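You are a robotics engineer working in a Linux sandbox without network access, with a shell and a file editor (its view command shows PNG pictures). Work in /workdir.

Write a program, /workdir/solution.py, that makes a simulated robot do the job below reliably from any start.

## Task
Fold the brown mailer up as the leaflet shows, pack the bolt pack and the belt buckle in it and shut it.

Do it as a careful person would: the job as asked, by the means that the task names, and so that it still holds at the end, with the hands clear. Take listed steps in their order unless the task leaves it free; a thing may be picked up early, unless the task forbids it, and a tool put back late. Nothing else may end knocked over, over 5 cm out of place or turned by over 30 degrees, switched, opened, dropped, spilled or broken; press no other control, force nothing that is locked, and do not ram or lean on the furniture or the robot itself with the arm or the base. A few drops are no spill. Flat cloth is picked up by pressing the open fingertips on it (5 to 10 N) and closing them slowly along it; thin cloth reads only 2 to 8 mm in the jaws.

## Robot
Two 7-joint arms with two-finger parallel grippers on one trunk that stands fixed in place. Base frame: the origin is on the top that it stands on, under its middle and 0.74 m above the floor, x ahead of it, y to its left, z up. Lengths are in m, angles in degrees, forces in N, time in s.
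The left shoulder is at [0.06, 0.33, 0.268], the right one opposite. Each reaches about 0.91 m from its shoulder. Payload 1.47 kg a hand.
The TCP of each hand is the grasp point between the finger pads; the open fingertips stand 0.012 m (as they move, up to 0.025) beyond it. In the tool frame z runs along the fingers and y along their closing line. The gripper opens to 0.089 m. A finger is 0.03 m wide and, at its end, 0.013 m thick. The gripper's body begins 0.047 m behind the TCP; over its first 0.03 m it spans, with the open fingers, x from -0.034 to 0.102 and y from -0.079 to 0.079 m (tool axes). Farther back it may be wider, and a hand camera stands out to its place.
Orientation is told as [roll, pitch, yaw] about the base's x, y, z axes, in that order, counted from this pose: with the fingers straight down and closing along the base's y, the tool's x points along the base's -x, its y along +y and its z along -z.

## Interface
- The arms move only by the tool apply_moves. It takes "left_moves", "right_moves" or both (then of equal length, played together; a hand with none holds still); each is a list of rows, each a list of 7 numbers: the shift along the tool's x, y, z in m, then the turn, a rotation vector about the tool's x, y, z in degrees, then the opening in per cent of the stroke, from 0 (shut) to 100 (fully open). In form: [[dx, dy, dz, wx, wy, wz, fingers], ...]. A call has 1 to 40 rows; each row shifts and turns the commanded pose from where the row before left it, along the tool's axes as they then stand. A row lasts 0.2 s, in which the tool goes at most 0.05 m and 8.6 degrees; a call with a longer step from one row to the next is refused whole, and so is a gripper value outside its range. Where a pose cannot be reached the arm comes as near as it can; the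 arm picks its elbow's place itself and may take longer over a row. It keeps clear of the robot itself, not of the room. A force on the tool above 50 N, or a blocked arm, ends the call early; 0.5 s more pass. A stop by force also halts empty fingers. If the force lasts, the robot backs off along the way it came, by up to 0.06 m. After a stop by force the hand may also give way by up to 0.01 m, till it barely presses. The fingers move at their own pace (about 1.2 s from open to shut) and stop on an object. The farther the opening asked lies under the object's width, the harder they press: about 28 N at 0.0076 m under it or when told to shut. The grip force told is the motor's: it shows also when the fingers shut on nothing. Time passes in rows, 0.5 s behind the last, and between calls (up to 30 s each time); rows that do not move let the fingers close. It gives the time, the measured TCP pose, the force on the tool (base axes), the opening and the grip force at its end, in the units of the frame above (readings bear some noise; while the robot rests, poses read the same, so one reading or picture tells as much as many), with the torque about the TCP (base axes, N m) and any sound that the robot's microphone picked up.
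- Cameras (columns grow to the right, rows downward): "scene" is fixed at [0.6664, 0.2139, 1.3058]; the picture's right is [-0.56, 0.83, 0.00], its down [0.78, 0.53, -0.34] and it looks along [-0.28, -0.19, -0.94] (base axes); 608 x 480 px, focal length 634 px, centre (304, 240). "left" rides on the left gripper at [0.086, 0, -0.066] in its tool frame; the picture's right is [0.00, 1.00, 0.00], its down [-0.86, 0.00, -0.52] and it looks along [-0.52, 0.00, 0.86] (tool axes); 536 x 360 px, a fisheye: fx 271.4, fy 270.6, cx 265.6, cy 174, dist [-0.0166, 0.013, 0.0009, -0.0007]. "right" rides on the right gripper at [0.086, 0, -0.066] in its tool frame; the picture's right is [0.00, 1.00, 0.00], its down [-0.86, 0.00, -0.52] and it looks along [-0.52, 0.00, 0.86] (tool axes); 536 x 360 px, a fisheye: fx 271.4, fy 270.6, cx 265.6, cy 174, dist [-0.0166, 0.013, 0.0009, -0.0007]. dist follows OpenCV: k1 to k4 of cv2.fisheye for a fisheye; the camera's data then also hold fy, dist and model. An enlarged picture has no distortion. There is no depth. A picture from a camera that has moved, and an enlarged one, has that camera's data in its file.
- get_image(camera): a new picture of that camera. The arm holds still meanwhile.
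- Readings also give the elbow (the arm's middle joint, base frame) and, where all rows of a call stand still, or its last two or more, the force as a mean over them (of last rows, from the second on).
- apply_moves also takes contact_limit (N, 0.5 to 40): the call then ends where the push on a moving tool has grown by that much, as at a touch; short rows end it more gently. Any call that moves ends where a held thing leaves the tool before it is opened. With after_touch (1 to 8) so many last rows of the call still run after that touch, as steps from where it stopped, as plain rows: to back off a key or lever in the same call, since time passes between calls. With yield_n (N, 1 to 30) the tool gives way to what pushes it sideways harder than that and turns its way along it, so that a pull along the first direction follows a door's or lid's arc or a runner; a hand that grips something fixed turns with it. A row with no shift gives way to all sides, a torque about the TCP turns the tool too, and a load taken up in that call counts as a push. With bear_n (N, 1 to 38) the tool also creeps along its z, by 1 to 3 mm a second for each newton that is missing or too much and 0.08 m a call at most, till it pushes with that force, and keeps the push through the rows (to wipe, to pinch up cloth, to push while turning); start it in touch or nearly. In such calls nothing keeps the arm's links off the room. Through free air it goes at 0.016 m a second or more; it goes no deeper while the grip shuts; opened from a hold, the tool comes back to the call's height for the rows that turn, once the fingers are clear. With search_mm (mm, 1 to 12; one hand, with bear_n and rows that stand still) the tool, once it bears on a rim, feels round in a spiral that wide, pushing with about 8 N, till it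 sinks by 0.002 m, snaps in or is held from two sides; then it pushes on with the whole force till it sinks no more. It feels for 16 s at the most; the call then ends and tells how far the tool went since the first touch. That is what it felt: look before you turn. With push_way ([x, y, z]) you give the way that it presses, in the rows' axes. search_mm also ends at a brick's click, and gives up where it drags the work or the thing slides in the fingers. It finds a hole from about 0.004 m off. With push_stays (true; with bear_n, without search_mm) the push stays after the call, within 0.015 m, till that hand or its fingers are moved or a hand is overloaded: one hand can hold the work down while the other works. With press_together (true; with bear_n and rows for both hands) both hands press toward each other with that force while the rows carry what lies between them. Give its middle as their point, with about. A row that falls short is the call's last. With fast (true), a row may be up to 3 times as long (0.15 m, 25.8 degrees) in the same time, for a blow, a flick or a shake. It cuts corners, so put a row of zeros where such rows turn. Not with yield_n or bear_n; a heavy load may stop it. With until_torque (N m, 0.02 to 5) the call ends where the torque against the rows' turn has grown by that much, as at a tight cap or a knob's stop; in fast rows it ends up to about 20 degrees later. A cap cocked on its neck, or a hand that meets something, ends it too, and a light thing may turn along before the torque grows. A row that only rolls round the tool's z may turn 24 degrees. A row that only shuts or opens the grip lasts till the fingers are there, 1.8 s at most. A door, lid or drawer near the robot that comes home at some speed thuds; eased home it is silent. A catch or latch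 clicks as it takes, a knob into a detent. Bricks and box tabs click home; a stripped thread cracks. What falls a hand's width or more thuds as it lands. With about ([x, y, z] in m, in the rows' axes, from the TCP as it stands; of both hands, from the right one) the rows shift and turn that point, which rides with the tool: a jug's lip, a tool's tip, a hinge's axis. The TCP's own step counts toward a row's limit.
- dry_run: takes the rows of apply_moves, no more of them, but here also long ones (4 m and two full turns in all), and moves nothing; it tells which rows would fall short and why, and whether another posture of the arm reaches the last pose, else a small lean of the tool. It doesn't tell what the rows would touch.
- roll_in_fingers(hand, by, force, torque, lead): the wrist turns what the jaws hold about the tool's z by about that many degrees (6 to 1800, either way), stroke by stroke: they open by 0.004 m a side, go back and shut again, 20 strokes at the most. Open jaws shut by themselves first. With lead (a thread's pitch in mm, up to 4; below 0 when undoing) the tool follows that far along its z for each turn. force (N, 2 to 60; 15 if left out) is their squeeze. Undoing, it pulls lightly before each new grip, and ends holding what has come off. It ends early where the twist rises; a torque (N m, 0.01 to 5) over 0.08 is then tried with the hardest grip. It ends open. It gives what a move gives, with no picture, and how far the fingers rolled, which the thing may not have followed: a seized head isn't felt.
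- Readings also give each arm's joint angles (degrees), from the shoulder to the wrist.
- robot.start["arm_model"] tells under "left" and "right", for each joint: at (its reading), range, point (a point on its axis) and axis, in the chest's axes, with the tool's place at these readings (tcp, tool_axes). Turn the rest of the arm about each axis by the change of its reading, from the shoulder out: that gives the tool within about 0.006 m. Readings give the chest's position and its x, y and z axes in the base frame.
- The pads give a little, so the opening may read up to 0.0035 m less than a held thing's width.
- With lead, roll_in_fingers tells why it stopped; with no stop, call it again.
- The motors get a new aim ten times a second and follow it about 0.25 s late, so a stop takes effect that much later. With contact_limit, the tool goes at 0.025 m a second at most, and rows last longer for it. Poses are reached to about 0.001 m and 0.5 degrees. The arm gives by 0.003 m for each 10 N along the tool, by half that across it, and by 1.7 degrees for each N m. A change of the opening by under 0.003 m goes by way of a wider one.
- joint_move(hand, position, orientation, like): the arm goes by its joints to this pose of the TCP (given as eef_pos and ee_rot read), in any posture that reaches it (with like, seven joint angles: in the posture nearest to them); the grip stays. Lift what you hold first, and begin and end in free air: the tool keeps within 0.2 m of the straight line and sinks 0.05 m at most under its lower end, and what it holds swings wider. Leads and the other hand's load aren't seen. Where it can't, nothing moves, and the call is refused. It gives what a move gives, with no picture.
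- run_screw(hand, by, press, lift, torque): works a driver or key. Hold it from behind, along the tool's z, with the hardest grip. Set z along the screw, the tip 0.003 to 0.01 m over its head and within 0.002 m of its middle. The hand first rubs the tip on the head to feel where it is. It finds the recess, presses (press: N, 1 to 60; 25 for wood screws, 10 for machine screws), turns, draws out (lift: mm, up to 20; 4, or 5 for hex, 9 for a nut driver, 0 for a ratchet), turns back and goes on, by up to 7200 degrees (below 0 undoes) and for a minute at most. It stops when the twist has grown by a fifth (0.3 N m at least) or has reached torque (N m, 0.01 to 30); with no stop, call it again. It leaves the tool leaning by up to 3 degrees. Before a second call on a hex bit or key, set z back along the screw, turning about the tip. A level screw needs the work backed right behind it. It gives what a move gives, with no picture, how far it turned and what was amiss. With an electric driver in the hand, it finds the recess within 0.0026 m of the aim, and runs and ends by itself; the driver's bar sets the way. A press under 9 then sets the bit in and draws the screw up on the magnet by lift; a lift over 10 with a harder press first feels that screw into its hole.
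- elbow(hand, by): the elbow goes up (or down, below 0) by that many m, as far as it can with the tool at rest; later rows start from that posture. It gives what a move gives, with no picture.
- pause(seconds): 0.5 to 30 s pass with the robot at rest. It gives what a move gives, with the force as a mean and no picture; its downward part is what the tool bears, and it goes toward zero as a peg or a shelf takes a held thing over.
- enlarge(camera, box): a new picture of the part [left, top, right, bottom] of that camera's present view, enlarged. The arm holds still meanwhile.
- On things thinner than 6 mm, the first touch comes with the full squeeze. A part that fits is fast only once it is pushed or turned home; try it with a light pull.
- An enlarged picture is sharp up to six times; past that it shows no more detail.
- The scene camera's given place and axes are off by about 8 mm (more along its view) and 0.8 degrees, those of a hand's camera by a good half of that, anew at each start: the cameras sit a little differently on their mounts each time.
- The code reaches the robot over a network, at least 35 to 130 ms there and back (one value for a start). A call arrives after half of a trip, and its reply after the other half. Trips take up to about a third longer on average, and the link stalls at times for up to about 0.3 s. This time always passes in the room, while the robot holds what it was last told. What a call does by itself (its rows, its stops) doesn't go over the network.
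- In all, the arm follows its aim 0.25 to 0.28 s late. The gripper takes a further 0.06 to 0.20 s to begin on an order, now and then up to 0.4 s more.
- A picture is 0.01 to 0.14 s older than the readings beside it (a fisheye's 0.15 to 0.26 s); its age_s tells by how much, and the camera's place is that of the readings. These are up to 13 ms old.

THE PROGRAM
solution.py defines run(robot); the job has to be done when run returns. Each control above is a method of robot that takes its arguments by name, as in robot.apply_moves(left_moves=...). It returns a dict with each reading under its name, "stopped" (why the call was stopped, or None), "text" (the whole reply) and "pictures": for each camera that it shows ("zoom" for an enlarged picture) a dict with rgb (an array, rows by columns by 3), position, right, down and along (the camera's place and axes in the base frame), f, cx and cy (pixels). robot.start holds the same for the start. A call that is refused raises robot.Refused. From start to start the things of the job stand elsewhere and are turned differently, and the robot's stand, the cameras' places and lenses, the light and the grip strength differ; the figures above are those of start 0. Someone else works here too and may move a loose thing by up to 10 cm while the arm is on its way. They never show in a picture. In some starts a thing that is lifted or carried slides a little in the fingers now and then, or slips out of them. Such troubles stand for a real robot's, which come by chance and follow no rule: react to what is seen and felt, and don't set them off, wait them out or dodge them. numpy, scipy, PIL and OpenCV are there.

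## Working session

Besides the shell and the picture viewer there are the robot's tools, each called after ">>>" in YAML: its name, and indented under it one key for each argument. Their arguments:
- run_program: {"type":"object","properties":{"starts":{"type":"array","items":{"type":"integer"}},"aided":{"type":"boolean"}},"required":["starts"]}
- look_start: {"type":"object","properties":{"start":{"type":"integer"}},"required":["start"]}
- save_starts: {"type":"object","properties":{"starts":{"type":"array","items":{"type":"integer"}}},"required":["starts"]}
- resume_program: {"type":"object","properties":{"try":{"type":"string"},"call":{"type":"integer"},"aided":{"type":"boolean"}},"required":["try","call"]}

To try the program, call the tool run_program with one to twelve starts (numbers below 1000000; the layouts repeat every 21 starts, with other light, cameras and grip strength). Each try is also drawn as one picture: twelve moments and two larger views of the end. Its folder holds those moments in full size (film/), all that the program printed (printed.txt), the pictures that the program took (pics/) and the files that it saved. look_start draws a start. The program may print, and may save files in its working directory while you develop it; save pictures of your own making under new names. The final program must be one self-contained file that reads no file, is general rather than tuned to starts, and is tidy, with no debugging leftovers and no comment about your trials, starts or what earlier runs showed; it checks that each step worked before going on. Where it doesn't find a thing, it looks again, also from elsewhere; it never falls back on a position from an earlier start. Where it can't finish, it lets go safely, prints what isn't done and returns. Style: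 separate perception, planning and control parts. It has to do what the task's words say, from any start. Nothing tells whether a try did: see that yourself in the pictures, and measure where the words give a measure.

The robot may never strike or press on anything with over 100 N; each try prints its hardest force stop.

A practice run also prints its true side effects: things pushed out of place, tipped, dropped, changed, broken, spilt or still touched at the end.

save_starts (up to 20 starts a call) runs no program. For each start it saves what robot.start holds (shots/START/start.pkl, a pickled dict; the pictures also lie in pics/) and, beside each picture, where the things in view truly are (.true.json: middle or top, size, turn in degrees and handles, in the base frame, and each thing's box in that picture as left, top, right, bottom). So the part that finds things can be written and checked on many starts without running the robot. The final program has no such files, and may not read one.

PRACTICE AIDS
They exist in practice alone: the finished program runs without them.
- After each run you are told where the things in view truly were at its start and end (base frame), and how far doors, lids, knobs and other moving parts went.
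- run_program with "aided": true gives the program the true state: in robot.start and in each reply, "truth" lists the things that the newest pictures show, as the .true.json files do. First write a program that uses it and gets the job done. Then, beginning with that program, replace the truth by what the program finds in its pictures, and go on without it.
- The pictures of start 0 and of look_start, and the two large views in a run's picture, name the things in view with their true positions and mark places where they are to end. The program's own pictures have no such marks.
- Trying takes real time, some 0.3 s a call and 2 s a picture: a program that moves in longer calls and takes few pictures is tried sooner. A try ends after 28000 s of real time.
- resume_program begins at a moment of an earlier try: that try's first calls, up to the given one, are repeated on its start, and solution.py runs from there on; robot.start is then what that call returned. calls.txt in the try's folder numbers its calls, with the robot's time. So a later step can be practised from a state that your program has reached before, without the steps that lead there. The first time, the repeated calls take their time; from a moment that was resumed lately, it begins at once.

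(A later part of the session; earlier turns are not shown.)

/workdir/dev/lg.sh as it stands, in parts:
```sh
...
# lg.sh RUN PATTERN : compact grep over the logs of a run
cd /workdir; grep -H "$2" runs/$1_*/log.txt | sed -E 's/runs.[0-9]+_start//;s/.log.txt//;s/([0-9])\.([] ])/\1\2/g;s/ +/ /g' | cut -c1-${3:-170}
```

```bash
cd /workdir; for s in 106 108 109 116 117 118; do echo "=== $s"; grep -A400 EMULATED runs/072_start$s/log.txt | grep "EMUL\|LIES bolt\|LIES belt buckle \[-*0.0\|TROUBLE\|shove\|by_wall\|SEEN p.. b" | cut -c1-190 | head -24; done
```

```text
=== 106
EMULATED DROP at [ 0.062 -0.023  0.114] aimed u 0.060
   LIES bolt pack [ 0.076 -0.03   0.074] yaw -90 tilt 3
TROUBLE Trouble('emulated slip')
 SEEN p45 bolt pack [  0.2661  -0.1866 210.2524] 0.0 [0] err [ -4.9 -34.6   0.3] True
  t908 r prepare carry_by_wall<make_room [ 87 -14 -21 146  -6  48  42]
  t911 r reach<carry_by_wall  F[0 0 2] w0.0301 M0.260,-0.070,-60  True
TROUBLE Trouble('the right hand has met something in its way')
 SEEN p47 bolt pack [  0.2463  -0.1672 209.5112] 0.003 [0] err [-24.7 -15.2  -0.5] True
  t936 l prepare prepare_past<shove [ 20  13  48 127 -39  37 -53]
  t938 l shove<pack  F[ 0 -1  0] w0.0001 pack[0.271, -0.154, 0.075]y-151t15 M0.260,-0.074,-60  True
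  t941 l shove<pack  F[ 0 -1  0] w0.0353 pack[0.273, -0.159, 0.074]y-154t3 M0.260,-0.076,-60  
  t943 l shove<pack  F[0 0 0] w0.0353 M0.260,-0.076,-60  
  t948 l prepare park<shove [-62 -27  49 126  21  74 -23]
 SEEN p49 bolt pack [  0.2544  -0.1813 206.7247] 0.0 [0] err [-18.6 -22.3   0.7] True
  t965 r prepare carry_by_wall<make_room [ 72 -15  -7 147  -2  48  38]
  t968 r reach<carry_by_wall  F[1 0 1] w0.0301 M0.260,-0.076,-60  True
TROUBLE Trouble('the right hand has met something in its way')
 SEEN p51 bolt pack [  0.2509  -0.1802 206.1169] 0.0 [0] err [-22.1 -21.2   0.1] True
  t987 r prepare carry_by_wall<make_room [ 54 -15  11 147   4  48  33]
  t990 r reach<carry_by_wall  F[0 0 1] w0.0301 M0.260,-0.076,-60  True
TROUBLE Trouble('the right hand has met something in its way')
=== 108
EMULATED DROP at [ 0.06  -0.017  0.114] aimed u 0.054
   LIES bolt pack [0.012 0.029 0.012] yaw 171 tilt 180
TROUBLE Trouble('emulated slip')
 SEEN p41 bolt pack [  0.2889  -0.0688 291.1606] 0.003 [1] err [  -0.1   -1.8 -179.8] True
  t852 l prepare prepare_past<shove [ 34  10  34 128 -33  35 -56]
  t857 l shove<pack  F[1 0 1] w0.0000 M0.259,-0.070,-60  True
  t860 l shove<pack  F[ 0 -1 -1] w0.0353 pack[0.288, -0.066, 0.011]y111t180 M0.258,-0.069,-60  
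  t862 l shove<pack  F[0 0 0] w0.0353 M0.258,-0.069,-60  
  t869 l prepare park<shove [-52 -27  50 125  22  74 -11]
 SEEN p43 bolt pack [  0.2878  -0.0685 110.6154] 0.003 [1] err [-0.2 -2.5 -0.4] True
  t890 l prepare prepare_past<shove [ 31  10  37 128 -34  35 -55]
  t894 l shove<pack  F[1 0 1] w0.0000 pack[0.288, -0.067, 0.012]y112t180 M0.258,-0.070,-59  True
  t898 l shove<pack  F[-1 -1  0] w0.0349 M0.258,-0.070,-59  
  t900 l shove<pack  F[0 1 0] w0.0349 M0.258,-0.070,-59  
  t908 l prepare park<shove [-52 -27  50 125  21  74 -11]
 SEEN p45 bolt pack [  0.2874  -0.0691 291.3242] 0.003 [1] err [ -0.6  -2.1 179.3] True
  t931 l prepare prepare_past<shove [ 33  11  35 127 -34  36 -56]
  t937 l shove<pack  F[0 1 1] w0.0003 pack[0.288, -0.068, 0.012]y112t180 M0.258,-0.071,-59  True
  t940 l shove<pack  F[0 0 0] w0.0350 pack[0.287, -0.066, 0.012]y112t180 M0.257,-0.069,-59  
  t942 l shove<pack  F[0 0 0] w0.0350 M0.257,-0.069,-59  
  t948 l prepare park<shove [-53 -28  51 125  22  75 -12]
 SEEN p47 bolt pack [  0.286   -0.0681 111.429 ] 0.003 [1] err [-1.  -2.1 -0.6] True
  t969 l prepare prepare_past<shove [ 33  10  35 128 -34  36 -55]
  t974 l shove<pack  F[0 0 0] w0.0000 pack[0.287, -0.067, 0.012]y112t180 M0.257,-0.070,-59  True
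=== 109
EMULATED DROP at [ 0.062 -0.018  0.113] aimed u 0.057
   LIES bolt pack [0.014 0.027 0.012] yaw 168 tilt 180
TROUBLE Trouble('emulated slip')
 SEEN p40 bolt pack [  0.3205  -0.0724 288.7322] 0.003 [1] err [  -0.5   -2.4 -179.3] True
  t780 l prepare prepare_past<shove [ 18  16  48 124 -41  38 -54]
  t785 l shove<pack  F[-1 -1  1] w0.0004 pack[0.321, -0.071, 0.012]y108t180 M0.291,-0.070,-59  True
  t788 l shove<pack  F[0 0 0] w0.0346 M0.291,-0.071,-59  
  t790 l shove<pack  F[0 0 0] w0.0346 M0.291,-0.071,-59  
  t794 l prepare park<shove [-22 -18  26 126   9  71   0]
 SEEN p42 bolt pack [  0.3205  -0.0728 288.0856] 0.003 [1] err [ -0.5  -1.8 179.1] True
  t813 l prepare prepare_past<shove [ 18  16  48 124 -41  39 -54]
  t818 l shove<pack  F[-1  0  1] w0.0002 M0.291,-0.071,-59  True
  t821 l shove<pack  F[0 0 0] w0.0348 M0.291,-0.071,-59  
  t823 l shove<pack  F[0 0 0] w0.0348 M0.291,-0.071,-59  
  t828 l prepare park<shove [-24 -18  27 126   9  71   0]
 SEEN p44 bolt pack [  0.3204  -0.0726 108.383 ] 0.003 [1] err [-0.6 -1.6 -0.6] True
  t846 l prepare prepare_past<shove [ 19  16  46 124 -40  38 -55]
  t852 l shove<pack  F[2 0 2] w0.0001 pack[0.321, -0.072, 0.012]y109t180 M0.291,-0.072,-59  True
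  t854 l shove<pack  F[0 1 1] w0.0355 pack[0.32, -0.071, 0.012]y109t180 M0.290,-0.071,-59  
  t857 l shove<pack  F[0 0 0] w0.0355 M0.290,-0.071,-59  
  t861 l prepare park<shove [-22 -18  26 126   8  71   0]
 SEEN p46 bolt pack [  0.3202  -0.0731 288.0966] 0.003 [1] err [  0.2  -2.1 179.1] True
  t880 l prepare prepare_past<shove [ 19  16  46 124 -41  39 -54]
  t885 l shove<pack  F[-1  1  2] w0.0000 pack[0.32, -0.072, 0.012]y109t180 M0.290,-0.072,-59  True
=== 116
EMULATED DROP at [ 0.061 -0.026  0.114] aimed u 0.060
   LIES bolt pack [ 0.073 -0.039  0.074] yaw -90 tilt 2
TROUBLE Trouble('emulated slip')
 SEEN p38 bolt pack [  0.2821  -0.185  210.395 ] 0.0 [0] err [-10.9 -34.    1.4] True
  t763 r prepare carry_by_wall<make_room [ 58 -10   4 143   1  48  32]
  t766 r reach<carry_by_wall  F[1 1 2] w0.0297 M0.291,-0.069,-60  True
TROUBLE Trouble('the right hand has met something in its way')
 SEEN p40 bolt pack [  0.2874  -0.1547 208.9542] 0.003 [0] err [-5.6 -3.7 -0. ] True
  t786 l prepare prepare_past<shove [ 21  14  43 126 -38  36 -57]
  t788 l shove<pack  F[ 0  0 -1] w0.0001 pack[0.292, -0.15, 0.077]y-158t42 M0.290,-0.077,-61  True
  t791 l shove<pack  F[ 0 -1  0] w0.0349 M0.290,-0.077,-61  
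  t793 l shove<pack  F[0 0 1] w0.0349 M0.290,-0.077,-61  
  t798 l prepare park<shove [-20 -17  14 126   4  70  -8]
 SEEN p42 bolt pack [  0.2611  -0.1717 205.9592] 0.0 [0] err [-30.9 -21.7   4. ] True
  t812 r prepare carry_by_wall<make_room [ 50 -12  12 144   3  48  31]
  t815 r reach<carry_by_wall  F[0 0 0] w0.0296 pack[0.293, -0.149, 0.076]y-158t46 M0.291,-0.077,-61 l=-35 True
TROUBLE Trouble('the right hand has met something in its way')
 SEEN p44 bolt pack [  0.323   -0.0992 262.5193] 0.003 [1] err [  1.   -1.2 179.5] True
  t864 l prepare prepare_past<shove [ 22  16  44 123 -40  38 -57]
  t870 l shove<pack  F[ 0 -1  1] w0.0000 M0.292,-0.078,-61  True
  t873 l shove<pack  F[0 0 0] w0.0353 pack[0.315, -0.087, 0.011]y81t180 M0.288,-0.070,-62  
  t875 l shove<pack  F[0 1 1] w0.0353 pack[0.315, -0.087, 0.012]y81t180 M0.288,-0.070,-62  
  t879 l prepare park<shove [-18 -17  12 127   4  70  -8]
 SEEN p46 bolt pack [ 0.3138 -0.0881 81.5233] 0.003 [1] err [-1.2 -1.1  0.5] True
=== 117
EMULATED DROP at [ 0.075 -0.025  0.114] aimed u 0.063
   LIES bolt pack [ 0.201 -0.112  0.009] yaw 105 tilt 0
TROUBLE Trouble('emulated slip')
 SEEN p47 bolt pack [ 0.2924 -0.2998 45.3015] 0.0 [0] err [ 0.4 -0.8  0.3] True
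EMULATED DROP at [ 0.062 -0.018  0.113] aimed u 0.057
   LIES bolt pack [ 0.072 -0.026  0.074] yaw -91 tilt 2
TROUBLE Trouble('emulated slip')
 SEEN p50 bolt pack [  0.2971  -0.1708 208.6168] 0.003 [0] err [ -5.9 -25.8  -0.4] True
  t944 l prepare prepare_past<shove [ 18  15  47 125 -40  37 -56]
  t946 l shove<pack  F[0 1 0] w0.0000 pack[0.303, -0.147, 0.074]y-151t15 M0.290,-0.075,-60  True
  t950 l shove<pack  F[-1 -1 -1] w0.0353 pack[0.303, -0.145, 0.075]y-154t28 M0.290,-0.075,-60  
  t952 l shove<pack  F[ 0  0 -1] w0.0353 M0.290,-0.075,-60  
  t957 l prepare park<shove [-27 -18  20 126   6  71 -10]
 SEEN p52 bolt pack [  0.2734  -0.1579 205.8174] 0.003 [0] err [-29.6 -12.9  -0.2] True
  t975 l prepare prepare_past<shove [ 18  17  48 124 -41  39 -55]
  t977 l shove<pack  F[-1  2  0] w0.0000 pack[0.304, -0.149, 0.074]y-151t15 M0.290,-0.077,-60  True
  t980 l shove<pack  F[0 0 0] w0.0349 pack[0.304, -0.152, 0.074]y-150t2 M0.290,-0.078,-60  
  t982 l shove<pack  F[0 1 0] w0.0349 M0.290,-0.078,-60  
  t987 l prepare park<shove [-27 -18  20 126   6  70 -10]
 SEEN p56 bolt pack [  0.2961  -0.1803 207.7232] 0.0 [0] err [ -7.9 -28.3  -2.3] True
  t1008 r prepare carry_by_wall<make_room [-68  18 130 144 -18  50  46]
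  t1011 r reach<carry_by_wall  F[0 1 2] w0.0300 M0.290,-0.078,-60 llw=93 True
TROUBLE Trouble('the right hand has met something in its way')
 SEEN p62 bolt pack [  0.3034  -0.1647 208.4324] 0.003 [0] err [ -0.6 -12.7  -1.6] True
=== 118
EMULATED DROP at [-0.071 -0.026  0.116] aimed u 0.054
   LIES bolt pack [0.028 0.007 0.012] yaw -90 tilt 0
   LIES belt buckle [-0.064 -0.005  0.026] yaw -91 tilt 90
TROUBLE Trouble('emulated slip')
 SEEN p40 belt buckle [  0.2537   0.0223 209.5796] 0.003 [2] err [ 0.7 -0.7  0.6] True
  t787 l prepare prepare_past<shove [ 35  -4  29 132 -10  66 -83]
  t792 l shove<pack  F[0 0 2] w0.0000 buckle[0.253, 0.022, 0.026]y-151t90 M0.290,-0.031,-59  True
  t796 l shove<pack  F[ 0 -1  0] w0.0352 buckle[0.253, 0.023, 0.026]y-157t90 M0.290,-0.031,-59  
  t798 l shove<pack  F[1 0 1] w0.0352 M0.290,-0.031,-59  
  t803 l prepare park<shove [ -4 -17   0 126   0  70  -4]
 SEEN p42 belt buckle [  0.2546   0.0232 203.4856] 0.003 [2] err [1.6 0.2 0.5] True
  t822 l prepare prepare_past<shove [ 34  -4  30 132  -9  66 -83]
  t828 l shove<pack  F[0 0 1] w0.0000 buckle[0.254, 0.023, 0.026]y-158t90 M0.290,-0.031,-59  True
  t831 l shove<pack  F[-1  0  1] w0.0351 buckle[0.254, 0.022, 0.026]y-160t90 M0.290,-0.031,-59  
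  t833 l shove<pack  F[1 0 0] w0.0351 M0.290,-0.031,-59  
  t837 l prepare park<shove [ -5 -16   0 126   0  70  -5]
 SEEN p44 belt buckle [  0.255    0.023  202.1041] 0.003 [2] err [1.  1.  2.1] True
  t857 l prepare prepare_past<shove [ 39  -4  24 132 -10  67 -83]
  t862 l shove<pack  F[1 1 1] w0.0002 M0.290,-0.031,-59  True
  t865 l shove<pack  F[0 0 0] w0.0349 buckle[0.254, 0.021, 0.026]y-161t90 M0.290,-0.031,-59  
  t867 l shove<pack  F[0 0 0] w0.0349 M0.290,-0.031,-59  
  t871 l prepare park<shove [ -1 -16  -3 126  -1  70  -3]
 SEEN p46 belt buckle [  0.2548   0.0217 200.5284] 0.003 [2] err [0.8 0.7 1.5] True
  t891 l prepare prepare_past<shove [ 28  -4  36 132  -9  66 -84]
```

```bash
cd /workdir; echo == 106; grep -B12 -A3 "TROUBLE Trouble('the right hand has not got the rolled" runs/072_start106/log.txt | cut -c1-170; grep -B9 -A2 "TROUBLE Trouble('the left hand has met" runs/072_start106/log.txt | cut -c1-190; for s in 110 111; do echo == $s; grep -B10 -A1 "has not got the bolt" runs/072_start$s/log.txt | cut -c1-190; done; echo == 107; grep -B9 "TROUBLE.*fell short" runs/072_start107/log.txt | cut -c1-230; echo == 116; grep -B9 -A3 "TROUBLE.*75 N" runs/072_start116/log.txt | cut -c1-200
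```

```text
== 106
   fit p28 mailer 0.99 
   fit p28 mailer 0.99 
   fit p28 mailer 0.99 
 SEEN p28 [  0.2262  -0.0856 147.43  ] err [-0.8  0.4  0.4] fw=91/89 bw=85/84 l=-39/-34 rfe=90/90 rbe=90/90 row=90/90 rwt=90/91 riw=90/89 lfe=88/92 lbe=88/87 
STEP 10 locking the second side wall t561 
  t564 r prepare roll_wall<f [-24  34  27 103  12  86 -58]
  t569 r roll_wall<f  F[1 0 0] w0.0000 M0.227,-0.086,147 low=4 lwt=2 
  t574 r roll_wall<f  F[ 2 -1  4] w0.0277 M0.226,-0.085,147 lbe=91 liw=11 low=90 lwt=44 
  t575 r roll_wall<f  F[ 0 -6 18] w0.0188 M0.226,-0.085,147 lwt=93 
  t581 r roll_wall<f  F[ 1 -1  1] w0.0283 M0.227,-0.085,147 lbe=89 liw=3 low=88 lwt=69 
  t585 r roll_wall<f  F[-1  1  2] w0.0339 M0.227,-0.086,147 bw=86 liw=52 low=90 lwt=99 
  t587 r roll_wall<f  F[ 1 -1  0] w0.0151 M0.230,-0.087,147 tilt3 lfe=90 liw=98 lwt=74 
TROUBLE Trouble('the right hand has not got the rolled side wall')
  t591 r withdraw<recover  F[0 0 0] w0.0352 M0.230,-0.087,147 tilt2 liw=105 lwt=70 
  t593 r withdraw<recover  F[1 0 0] w0.0352 M0.230,-0.087,147 tilt3  
  t595 r prepare pictures<find_mailer [ -9 -37  34 132  25  90  28]
   fit p36 bolt pack 0.91 
 SEEN p36 bolt pack [  0.2005  -0.4006 232.3649] 0.0 [0] err [ 0.5 -0.6  0.4] True
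  t778 r prepare park<prepare_past [  9 -17 -12 126  -4  70  -1]
  t791 l go_to<prepare  F[0 0 0] w0.0738 M0.260,-0.070,-60  
  t791 l prepare prepare_past<hover [ 47  56  43  68 -22  54 -45]
   fit p37 bolt pack 0.76 
  t794 l carry<fetch  F[ 0  0 -1] w0.0738 pack[0.192, -0.359, 0.009]y-124t0 M0.260,-0.070,-60  
   STOP stopped in row 7 (left hand): the force on the tool changed by as much as was asked; the commanded pose now lies on the row's line, as far along as the tool got
  t796 l reach<carry  F[0 1 1] w0.0744 pack[0.187, -0.342, 0.008]y-121t0 M0.260,-0.070,-60  True
TROUBLE Trouble('the left hand has met something in its way')
  t797 l withdraw<recover  F[ 0 -1 -1] w0.0865 pack[0.188, -0.342, 0.009]y-120t0 M0.260,-0.070,-60  
  t800 l withdraw<recover  F[ 1  1 -1] w0.0865 M0.260,-0.070,-60  
== 110
  t685 r prepare pictures<find_item [  9 -29 -45 137  -6  84 -94]
   fit p32 bolt pack 0.75 
 SEEN p32 bolt pack [  0.2446  -0.3967 101.9571] 0.0 [0] err [-0.4  0.3 -0. ] True
  t689 l prepare park<prepare_past [-45 -24  45 126  18  72  -8]
  t699 r go_to<prepare  F[0 0 0] w0.0736 M0.286,-0.072,-61  
  t699 r prepare prepare_past<hover [  75   46 -121  156 -136  -61   -3]
   fit p33 bolt pack 0.92 
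  t702 r carry<fetch  F[0 0 1] w0.0736 pack[0.193, -0.371, 0.009]y101t0 M0.286,-0.072,-61  
  t703 r reach<carry  F[0 1 0] w0.0736 pack[0.167, -0.356, 0.009]y99t0 M0.286,-0.072,-61  
  t705 r carry<fetch  F[0 0 0] w0.0000 M0.286,-0.072,-61  
TROUBLE Trouble('the right hand has not got the bolt pack')
  t707 r withdraw<recover  F[1 0 0] w0.0348 M0.286,-0.072,-61  
== 111
  t799 r prepare pictures<find_item [ 36 -29 -43 137  -5  84 -95]
   fit p38 bolt pack 0.91 
 SEEN p38 bolt pack [  0.253   -0.3008 145.6037] 0.0 [0] err [0.  0.2 0.6] True
  t804 r prepare park<prepare_past [ 24 -18 -25 126  -8  71   2]
  t814 l go_to<prepare  F[ 0 -1  0] w0.0738 M0.260,-0.071,-60  
  t814 l prepare prepare_past<hover [  45   53   48   69  -38   73 -123]
   fit p39 bolt pack 0.79 
  t817 l carry<fetch  F[0 0 0] w0.0738 pack[0.25, -0.355, 0.009]y145t0 M0.260,-0.071,-60  
  t819 l reach<carry  F[0 0 0] w0.0738 pack[0.247, -0.392, 0.009]y146t0 M0.260,-0.071,-60  
  t821 l carry<fetch  F[-1  0  1] w0.0003 M0.260,-0.071,-60  
TROUBLE Trouble('the left hand has not got the bolt pack')
  t822 l withdraw<recover  F[0 0 0] w0.0346 M0.260,-0.071,-60  
== 107
  t871 r carry<fetch  F[0 1 0] w0.0739 M0.291,-0.069,-60  
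  t873 r reach<carry  F[ 0  0 -1] w0.0739 M0.291,-0.069,-60  
  t875 r carry<fetch  F[0 0 0] w0.0459 buckle[0.201, 0.281, 0.011]y80t0 M0.291,-0.069,-60  
  t879 r carry<fetch  F[-1  0 -1] w0.0459 buckle[0.29, 0.202, 0.044]y20t0 M0.291,-0.069,-60  
  t882 r carry<fetch  F[ 0  0 -2] w0.0459 buckle[0.292, 0.203, 0.012]y20t0 M0.291,-0.069,-60  
  t882 r carry<fetch  F[ 1 -1 -2] w0.0459 M0.291,-0.069,-60  
  t884 r carry<fetch  F[0 0 0] w0.0539 buckle[0.292, 0.203, 0.011]y20t0 M0.291,-0.069,-60  
   SHORT right hand out of reach, approached as far as the arm can: row 8 (row 8: the arm would meet the other arm; short by 0.01 m and 0.0 degrees)
  t886 r carry<fetch  F[0 1 0] w0.0539 M0.291,-0.069,-60  the right arm did not get through: it fell short
TROUBLE Trouble('the right arm did not get through: it fell short')
== 116
  t1010 r prepare pictures<find_item [ 30 -20  17 134   7  66  -6]
   fit p50 bolt pack 0.72 
   fit p50 bolt pack 0.41 
 SEEN p50 bolt pack [  0.3028  -0.07   259.1863] 0.003 [1] err [  -1.2   -1.  -179.8] True
  t1042 l prepare park<prepare_past [-23 -17  17 126   5  71  -9]
  t1057 r go_to<prepare  F[ 0  0 -1] w0.0554 M0.278,-0.051,-64  
  t1057 r prepare prepare_past<hover [ -6  13 -12 168 -96 -53  -1]
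   STOP stopped in row 5 (right hand): the force on the tool passed its limit at 75 N (the readings are from after the stop); the commanded pose is now the measured one
  t1059 r carry<fetch  F[2 1 4] w0.0568 pack[0.304, -0.053, 0.012]y84t180 M0.277,-0.037,-59 fw=91 the right arm did not get through: stopped in row 5 (right hand): the force on the tool passed its lim
TROUBLE Trouble('the right arm did not get through: stopped in row 5 (right hand): the force on the tool passed its limit at 75 N (the readings are from after the stop); the commanded pose is now the 
  t1060 r withdraw<recover  F[ 1 -1  2] w0.0685 pack[0.296, -0.056, 0.012]y81t180 M0.270,-0.039,-62  
  t1063 r withdraw<recover  F[0 0 0] w0.0685 pack[0.295, -0.057, 0.012]y81t180 M0.269,-0.040,-62  
   OFF t1065 r goal [ -10.    5.  -16.  164. -113.  -56.   13.] [ -49.    1.   33.  135. -136.  -70.   43.] [ -20.    1.    4.  135. -136.  -71.   43.] moved 0.043 gap 0.159 #7 odd 0
```

```bash
cd /workdir; ls runs/072_start108 | head; grep -n " 85[0-9]\.\| 86[0-2]\." runs/072_start108/calls.txt | cut -c1-250 | head; cat src/b_arm.py | sed -n 1,150p
```

```text
calls.txt
film
film.png
joints.txt
log.txt
p01.pkl
p02.pkl
p03.pkl
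p04.pkl
p05.pkl
379:379 852.1 s joint_move
380:380 852.1 s dry_run
381:381 852.2 s dry_run
382:382 857.2 s apply_moves
383:383 860.2 s apply_moves
384:384 862.3 s apply_moves


# ====================================================================== planning: the arms

# The right arm stretched upwards, from its shoulder; the left arm is its mirror image.
JOINT_POINTS = np.array([[0, 0, 0], [0, 0, 0], [0, 0, .293], [.0525, 0, .293], [-.025, 0, .6355],
                         [-.025, 0, .6355], [-.101, 0, .7325]])
TCP_POINT, TCP_AXES = np.array([-.101, 0, .8825]), np.diag([-1., -1., 1.])
JOINT_LOW = np.array([-175, -116, -175, -3, -175, -95, -175.])
JOINT_HIGH = np.array([175, 118, 175, 181, 175, 178, 175.])
LEVERAGE = np.array([1, 1, 1, 1, .5, .7, .3])
SHOULDER = {'left': np.array([.06, .33, .268]), 'right': np.array([.06, -.33, .268])}
# Spheres that cover the links (link, x, y, z, radius) and the hand (x, y, z, radius in tool axes).
LINK_SPHERES = np.array([
    [0, 0, 0, -.22, .052], [0, 0, 0, -.15, .048], [1, 0, 0, -.07, .047], [1, 0, 0, 0, .047], [1, 0, .03, 0, .047],
    [2, 0, .08, 0, .047], [2, 0, .085, .06, .042], [2, 0, .075, .11, .047], [2, 0, .03, .14, .045],
    [2, 0, 0, .085, .057], [2, 0, 0, .12, .058], [2, 0, 0, .16, .053],
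    [3, 0, 0, .21, .044], [3, .025, .005, .255, .043], [3, .0525, .02, .293, .045],
    [3, .0525, -.02, .293, .045], [4, .0525, -.085, .293, .048], [4, .015, -.09, .33, .048],
    [4, -.02, -.08, .37, .048], [4, -.025, -.02, .4, .042], [4, -.025, 0, .44, .04], [4, -.025, 0, .48, .04],
    [5, -.025, -.01, .5, .04], [5, -.025, -.045, .54, .032], [5, -.025, -.058, .59, .03],
    [5, -.025, -.045, .6355, .04], [6, -.025, .015, .6355, .042], [6, -.06, .01, .6355, .042],
    [6, -.101, 0, .625, .042], [6, -.101, 0, .68, .04], [6, -.101, 0, .73, .04]])
HAND_SPHERES = np.array([
    [0, 0, -.115, .04], [0, .022, -.075, .032], [0, -.022, -.075, .032], [0, .07, -.053, .014],
    [0, -.07, -.053, .014], [0, .055, -.07, .014], [0, -.055, -.07, .014], [.088, 0, -.07, .018],
    [.06, 0, -.095, .012], [-.058, 0, -.1, .025], [0, 0, -.03, .025], [0, 0, .005, .018],
    [0, .038, .014, .022], [0, -.038, .014, .022]])
RADIUS = np.r_[LINK_SPHERES[:, 4], HAND_SPHERES[:, 3]]
LINK = np.r_[LINK_SPHERES[:, 0], np.full(len(HAND_SPHERES), 7)].astype(int)
FINGER = np.arange(len(LINK)) >= len(LINK) - 4
# By how much the hand may come closer to each part than the arm may.
AT_WORK, AT_PACKING, AT_TABLE, IN_AIR = (dict(table=a, tray=b, lid=c) for a, b, c in ((1, 1, 1), (1, 1, .015), (1, 0, 0), (0, 0, 0)))


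def handedness(arm):
    return -1 if arm == 'left' else 1


def chain(arm, joints):
    """Rotation and shift of each link for a batch of postures."""
    q = np.radians(np.atleast_2d(joints))
    R, t = np.empty((8, len(q), 3, 3)), np.empty((8, len(q), 3))
    R[0], t[0] = np.eye(3), SHOULDER[arm]
    for i in range(7):
        step, c, s = np.zeros((len(q), 3, 3)), np.cos(q[:, i]), np.sin(q[:, i])
        a, b, s = (0, 1, s * handedness(arm)) if i % 2 == 0 else (2, 0, s)
        step[:, a, a], step[:, b, b], step[:, b, a], step[:, a, b], step[:, 3 - a - b, 3 - a - b] = c, c, s, -s, 1
        R[i + 1] = R[i] @ step
        t[i + 1] = t[i] + (R[i] - R[i + 1]) @ JOINT_POINTS[i]
    return R, t


def tool_pose(arm, joints):
    R, t = chain(arm, joints)
    return R[7] @ TCP_POINT + t[7], R[7] @ TCP_AXES


def solve(arm, hand, joints, rounds):
    """Least-motion inverse kinematics from a batch of postures; also tells which of them arrive."""
    q = np.array(np.atleast_2d(joints), float)
    for k in range(rounds + 1):
        R, t = chain(arm, q)
        tcp = R[7] @ TCP_POINT + t[7]
        miss = np.c_[hand.p - tcp, .3 * Rotation.from_matrix(hand.R @ (R[7] @ TCP_AXES).transpose(0, 2, 1)).as_rotvec()]
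        worst = np.abs(miss).max(1)
        if k == rounds or worst.max() < 2e-4:
            return q, worst < 6e-4
        axes = np.stack([R[i][:, :, 1] if i % 2 else R[i][:, :, 2] * handedness(arm) for i in range(7)], 1)
        levers = tcp[:, None] - np.stack([R[i] @ JOINT_POINTS[i] + t[i] for i in range(7)], 1)
        J = np.concatenate([np.cross(axes, levers), .3 * axes], 2)
        dq = (J @ np.linalg.solve(J.transpose(0, 2, 1) @ J + 1e-5 * np.eye(6), miss[..., None]))[..., 0]
        dq *= np.minimum(1, .4 / (np.abs(dq).max(1, keepdims=True) + 1e-9))
        q = np.clip(q + np.degrees(dq), JOINT_LOW, JOINT_HIGH)


def spheres(arm, joints):
    R, t = chain(arm, joints)
    centres = np.vstack([LINK_SPHERES[:, 1:4] * [1, handedness(arm), 1], TCP_POINT + HAND_SPHERES[:, :3] @ TCP_AXES.T])
    return np.einsum('knij,kj->nki', R[LINK], centres) + t[LINK].transpose(1, 0, 2)


def outwards(arm, joints):
    """How far all of the arm is out on its own side of the trunk."""
    return (-handedness(arm) * spheres(arm, joints)[0, :, 1] - RADIUS).min()


def box_gap(centres, low, high):
    outside = np.maximum(np.asarray(low) - centres, centres - np.asarray(high))
    return np.linalg.norm(np.maximum(outside, 0), axis=-1) + np.minimum(outside.max(-1), 0)


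def sphere_gap(a, radius_a, b, radius_b):
    square = (a * a).sum(-1)[:, :, None] + (b * b).sum(-1)[:, None] - 2 * a @ b.transpose(0, 2, 1)
    return (np.sqrt(np.maximum(square, 0)) - radius_a[:, None] - radius_b).min((1, 2))


class Room:
    """What the arms have to keep clear of, told from the table's front left corner."""

    def __init__(self, front=.37, end=.45):
        self.front, self.end = front, end
        self.fixed = [((front - .235, end + .02, -1), (front - .2, end + .06, 2)),        # shelf posts
                      ((-1, end + .02, -1), (front - .585, end + .06, 2)),
                      ((-1, end + .02, .24), (front - .2, 2, .295)),                      # shelf boards and their load
                      ((-1, end + .04, -1), (front - .255, 2, .365)),
                      ((-1, end + .02, .695), (front - .2, 2, .76)),
                      ((-1, -2, -1), (front - .68, 2, 2)),                                # wall
                      ((-1, -.25, -1), (front - .47, .25, .33)),                          # leaflets
                      ((-1, -1.2, -1), (front - .42, end - .95, .33)),
                      ((-.02, -.02, -1), (.02, .02, 1.2)), ((-.07, -.035, -1), (.075, .035, .115))]   # trunk
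        self.table = ((-1, -2, -.1), (front, end, .035))
        self.work = []         # the parts of the mailer: name, axes, origin and the corners of a box in these axes

    def depth_in_work(self, point):
        return max((-box_gap((point - origin) @ axes, *box) for _, axes, origin, box in self.work), default=0)

    def gaps(self, arm, joints, other, at=IN_AIR):
        """The clearance to each obstacle in each posture. Without a posture for the other arm, only its fixed column counts."""
        c = spheres(arm, joints)
        moving, body = LINK >= 2, (LINK == 7) & ~FINGER
        steadiness = np.where(LINK == 2, 2, 1)        # close to the shoulder, half the clearance is as good
        gaps = [((box_gap(c, *box) - RADIUS) * steadiness)[:, moving].min(1) for box in self.fixed]
        gaps.append((box_gap(c[:, body], (-1, -2, -.04), (self.front, self.end, -.008)) - RADIUS[body]).min(1))
        for name, axes, origin, box in [('table', np.eye(3), 0, self.table)] + self.work:
            gaps.append((box_gap((c - origin) @ axes, *box) - RADIUS + at[name] * (LINK == 7))[:, LINK >= 3].min(1))
        gaps += [(box_gap(c, (.044, y, -1), (.076, y, .132)) - .051 - RADIUS)[:, LINK == 7].min(1) for y in (.33, -.33)]    # the arms' feet
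        for a, b in ((LINK >= 5, LINK <= 2), (LINK == 7, (LINK == 3) | (LINK == 4))):
            gaps.append(sphere_gap(c[:, a], RADIUS[a], c[:, b], RADIUS[b]))
        there, joints = (LINK <= 1, np.zeros(7)) if other is None else (LINK >= 0, other)
        wary = RADIUS + .012 * (LINK == 2)            # the robot itself keeps farther off the shoulders
        gaps.append(sphere_gap(c[:, moving], wary[moving], spheres(OTHER[arm], joints)[:, there], wary[there]))
        return np.array(gaps)


def follow(arm, joints, path):
    """The postures along a path of the hand, for a batch of first postures."""
    track, arrived = [], True
    for hand in [path[0]] + between(path, .04, 14):
        joints, good = solve(arm, hand, joints, 5)
        track.append(joints)
        arrived = arrived & good
    return np.array(track), arrived


def comfort(room, arm, track, other, at):
    """A length that grows with clearance and with the distance from joint limits and singular postures."""
    gap = room.gaps(arm, track.reshape(-1, 7), other, at).reshape(-1, *track.shape[:2]).min((0, 1))
    slack = np.minimum(track - JOINT_LOW, JOINT_HIGH - track) + [0, 0, 0, 2, 0, 0, 0]
    shoulder = np.hypot(track[..., 1], np.abs(track[..., 2]) - 90) - 12
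```

```bash
cd /workdir; for f in runs/0{48,54,55,62,64,70,71,72}_start*/log.txt; do grep -H -B2 -A1 "left the tool" $f | grep -A3 -B1 "carry<" | grep -v "roll_wall\|shut<\|^--" | cut -c1-175 | sed 's/runs.//; s/.log.txt//; s/the commanded pose.*//' | grep "carry<\|STOP"; done | head -70
```

```text
048_start17-  t780 l carry<pack  F[ 0 -1  0] w0.0459 buckle[0.189, 0.373, 0.011]y-44t0 M0.290,-0.034,-60  
048_start17:   STOP stopped in row 15 (left hand): the held thing left the tool; 
048_start17:  t783 l carry<pack  F[0 0 0] w0.0000 buckle[0.237, 0.315, 0.011]y-19t0 M0.290,-0.034,-60  the left arm did not get through: stopped in row 15 (left h
054_start24-  t704 r carry<pack  F[0 2 0] w0.0447 pack[0.243, -0.439, 0.009]y-137t0 M0.261,-0.070,-60  
054_start24:   STOP stopped in row 8 (right hand): the held thing left the tool; 
054_start24:  t706 r carry<pack  F[0 0 0] w0.0001 pack[0.241, -0.439, 0.009]y-137t0 M0.261,-0.070,-60  the right arm did not get through: stopped in row 8 (right 
054_start34-  t714 l carry<pack  F[ 0 -1  0] w0.0460 buckle[0.308, 0.333, 0.011]y109t0 M0.293,-0.033,-61  
054_start34:   STOP stopped in row 40 (left hand): the held thing left the tool; 
054_start34:  t723 l carry<pack  F[ 0 -1  0] w0.0000 buckle[0.228, 0.182, 0.011]y-85t0 M0.293,-0.033,-61  the left arm did not get through: stopped in row 40 (lef
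070_start106-  t741 l carry<fetch  F[ 0  0 -1] w0.0446 pack[0.199, -0.4, 0.009]y-128t0 M0.261,-0.070,-60  
070_start106:   STOP stopped in row 10 (left hand): the held thing left the tool; 
070_start106:  t744 l carry<fetch  F[ 1  0 -1] w0.0001 pack[0.215, -0.375, 0.009]y-131t0 M0.261,-0.070,-60  the left arm did not get through: stopped in row 10 (l
071_start111-  t753 r carry<fetch  F[0 1 0] w0.0450 pack[0.201, -0.387, 0.009]y145t0 M0.258,-0.071,-60  
071_start111:   STOP stopped in row 17 (right hand): the held thing left the tool; 
071_start111:  t757 r carry<fetch  F[-1  1  0] w0.0000 pack[0.252, -0.308, 0.009]y143t0 M0.258,-0.071,-60  the right arm did not get through: stopped in row 17 (r
072_start117-  t836 l carry<fetch  F[0 0 1] w0.0448 pack[0.292, -0.301, 0.009]y46t0 M0.290,-0.070,-60  
072_start117:   STOP stopped in row 11 (left hand): the held thing left the tool; 
072_start117-  t849 l carry<fetch  F[ 1 -1  0] w0.0582 pack[0.292, -0.299, 0.009]y45t0 M0.290,-0.070,-60  
```

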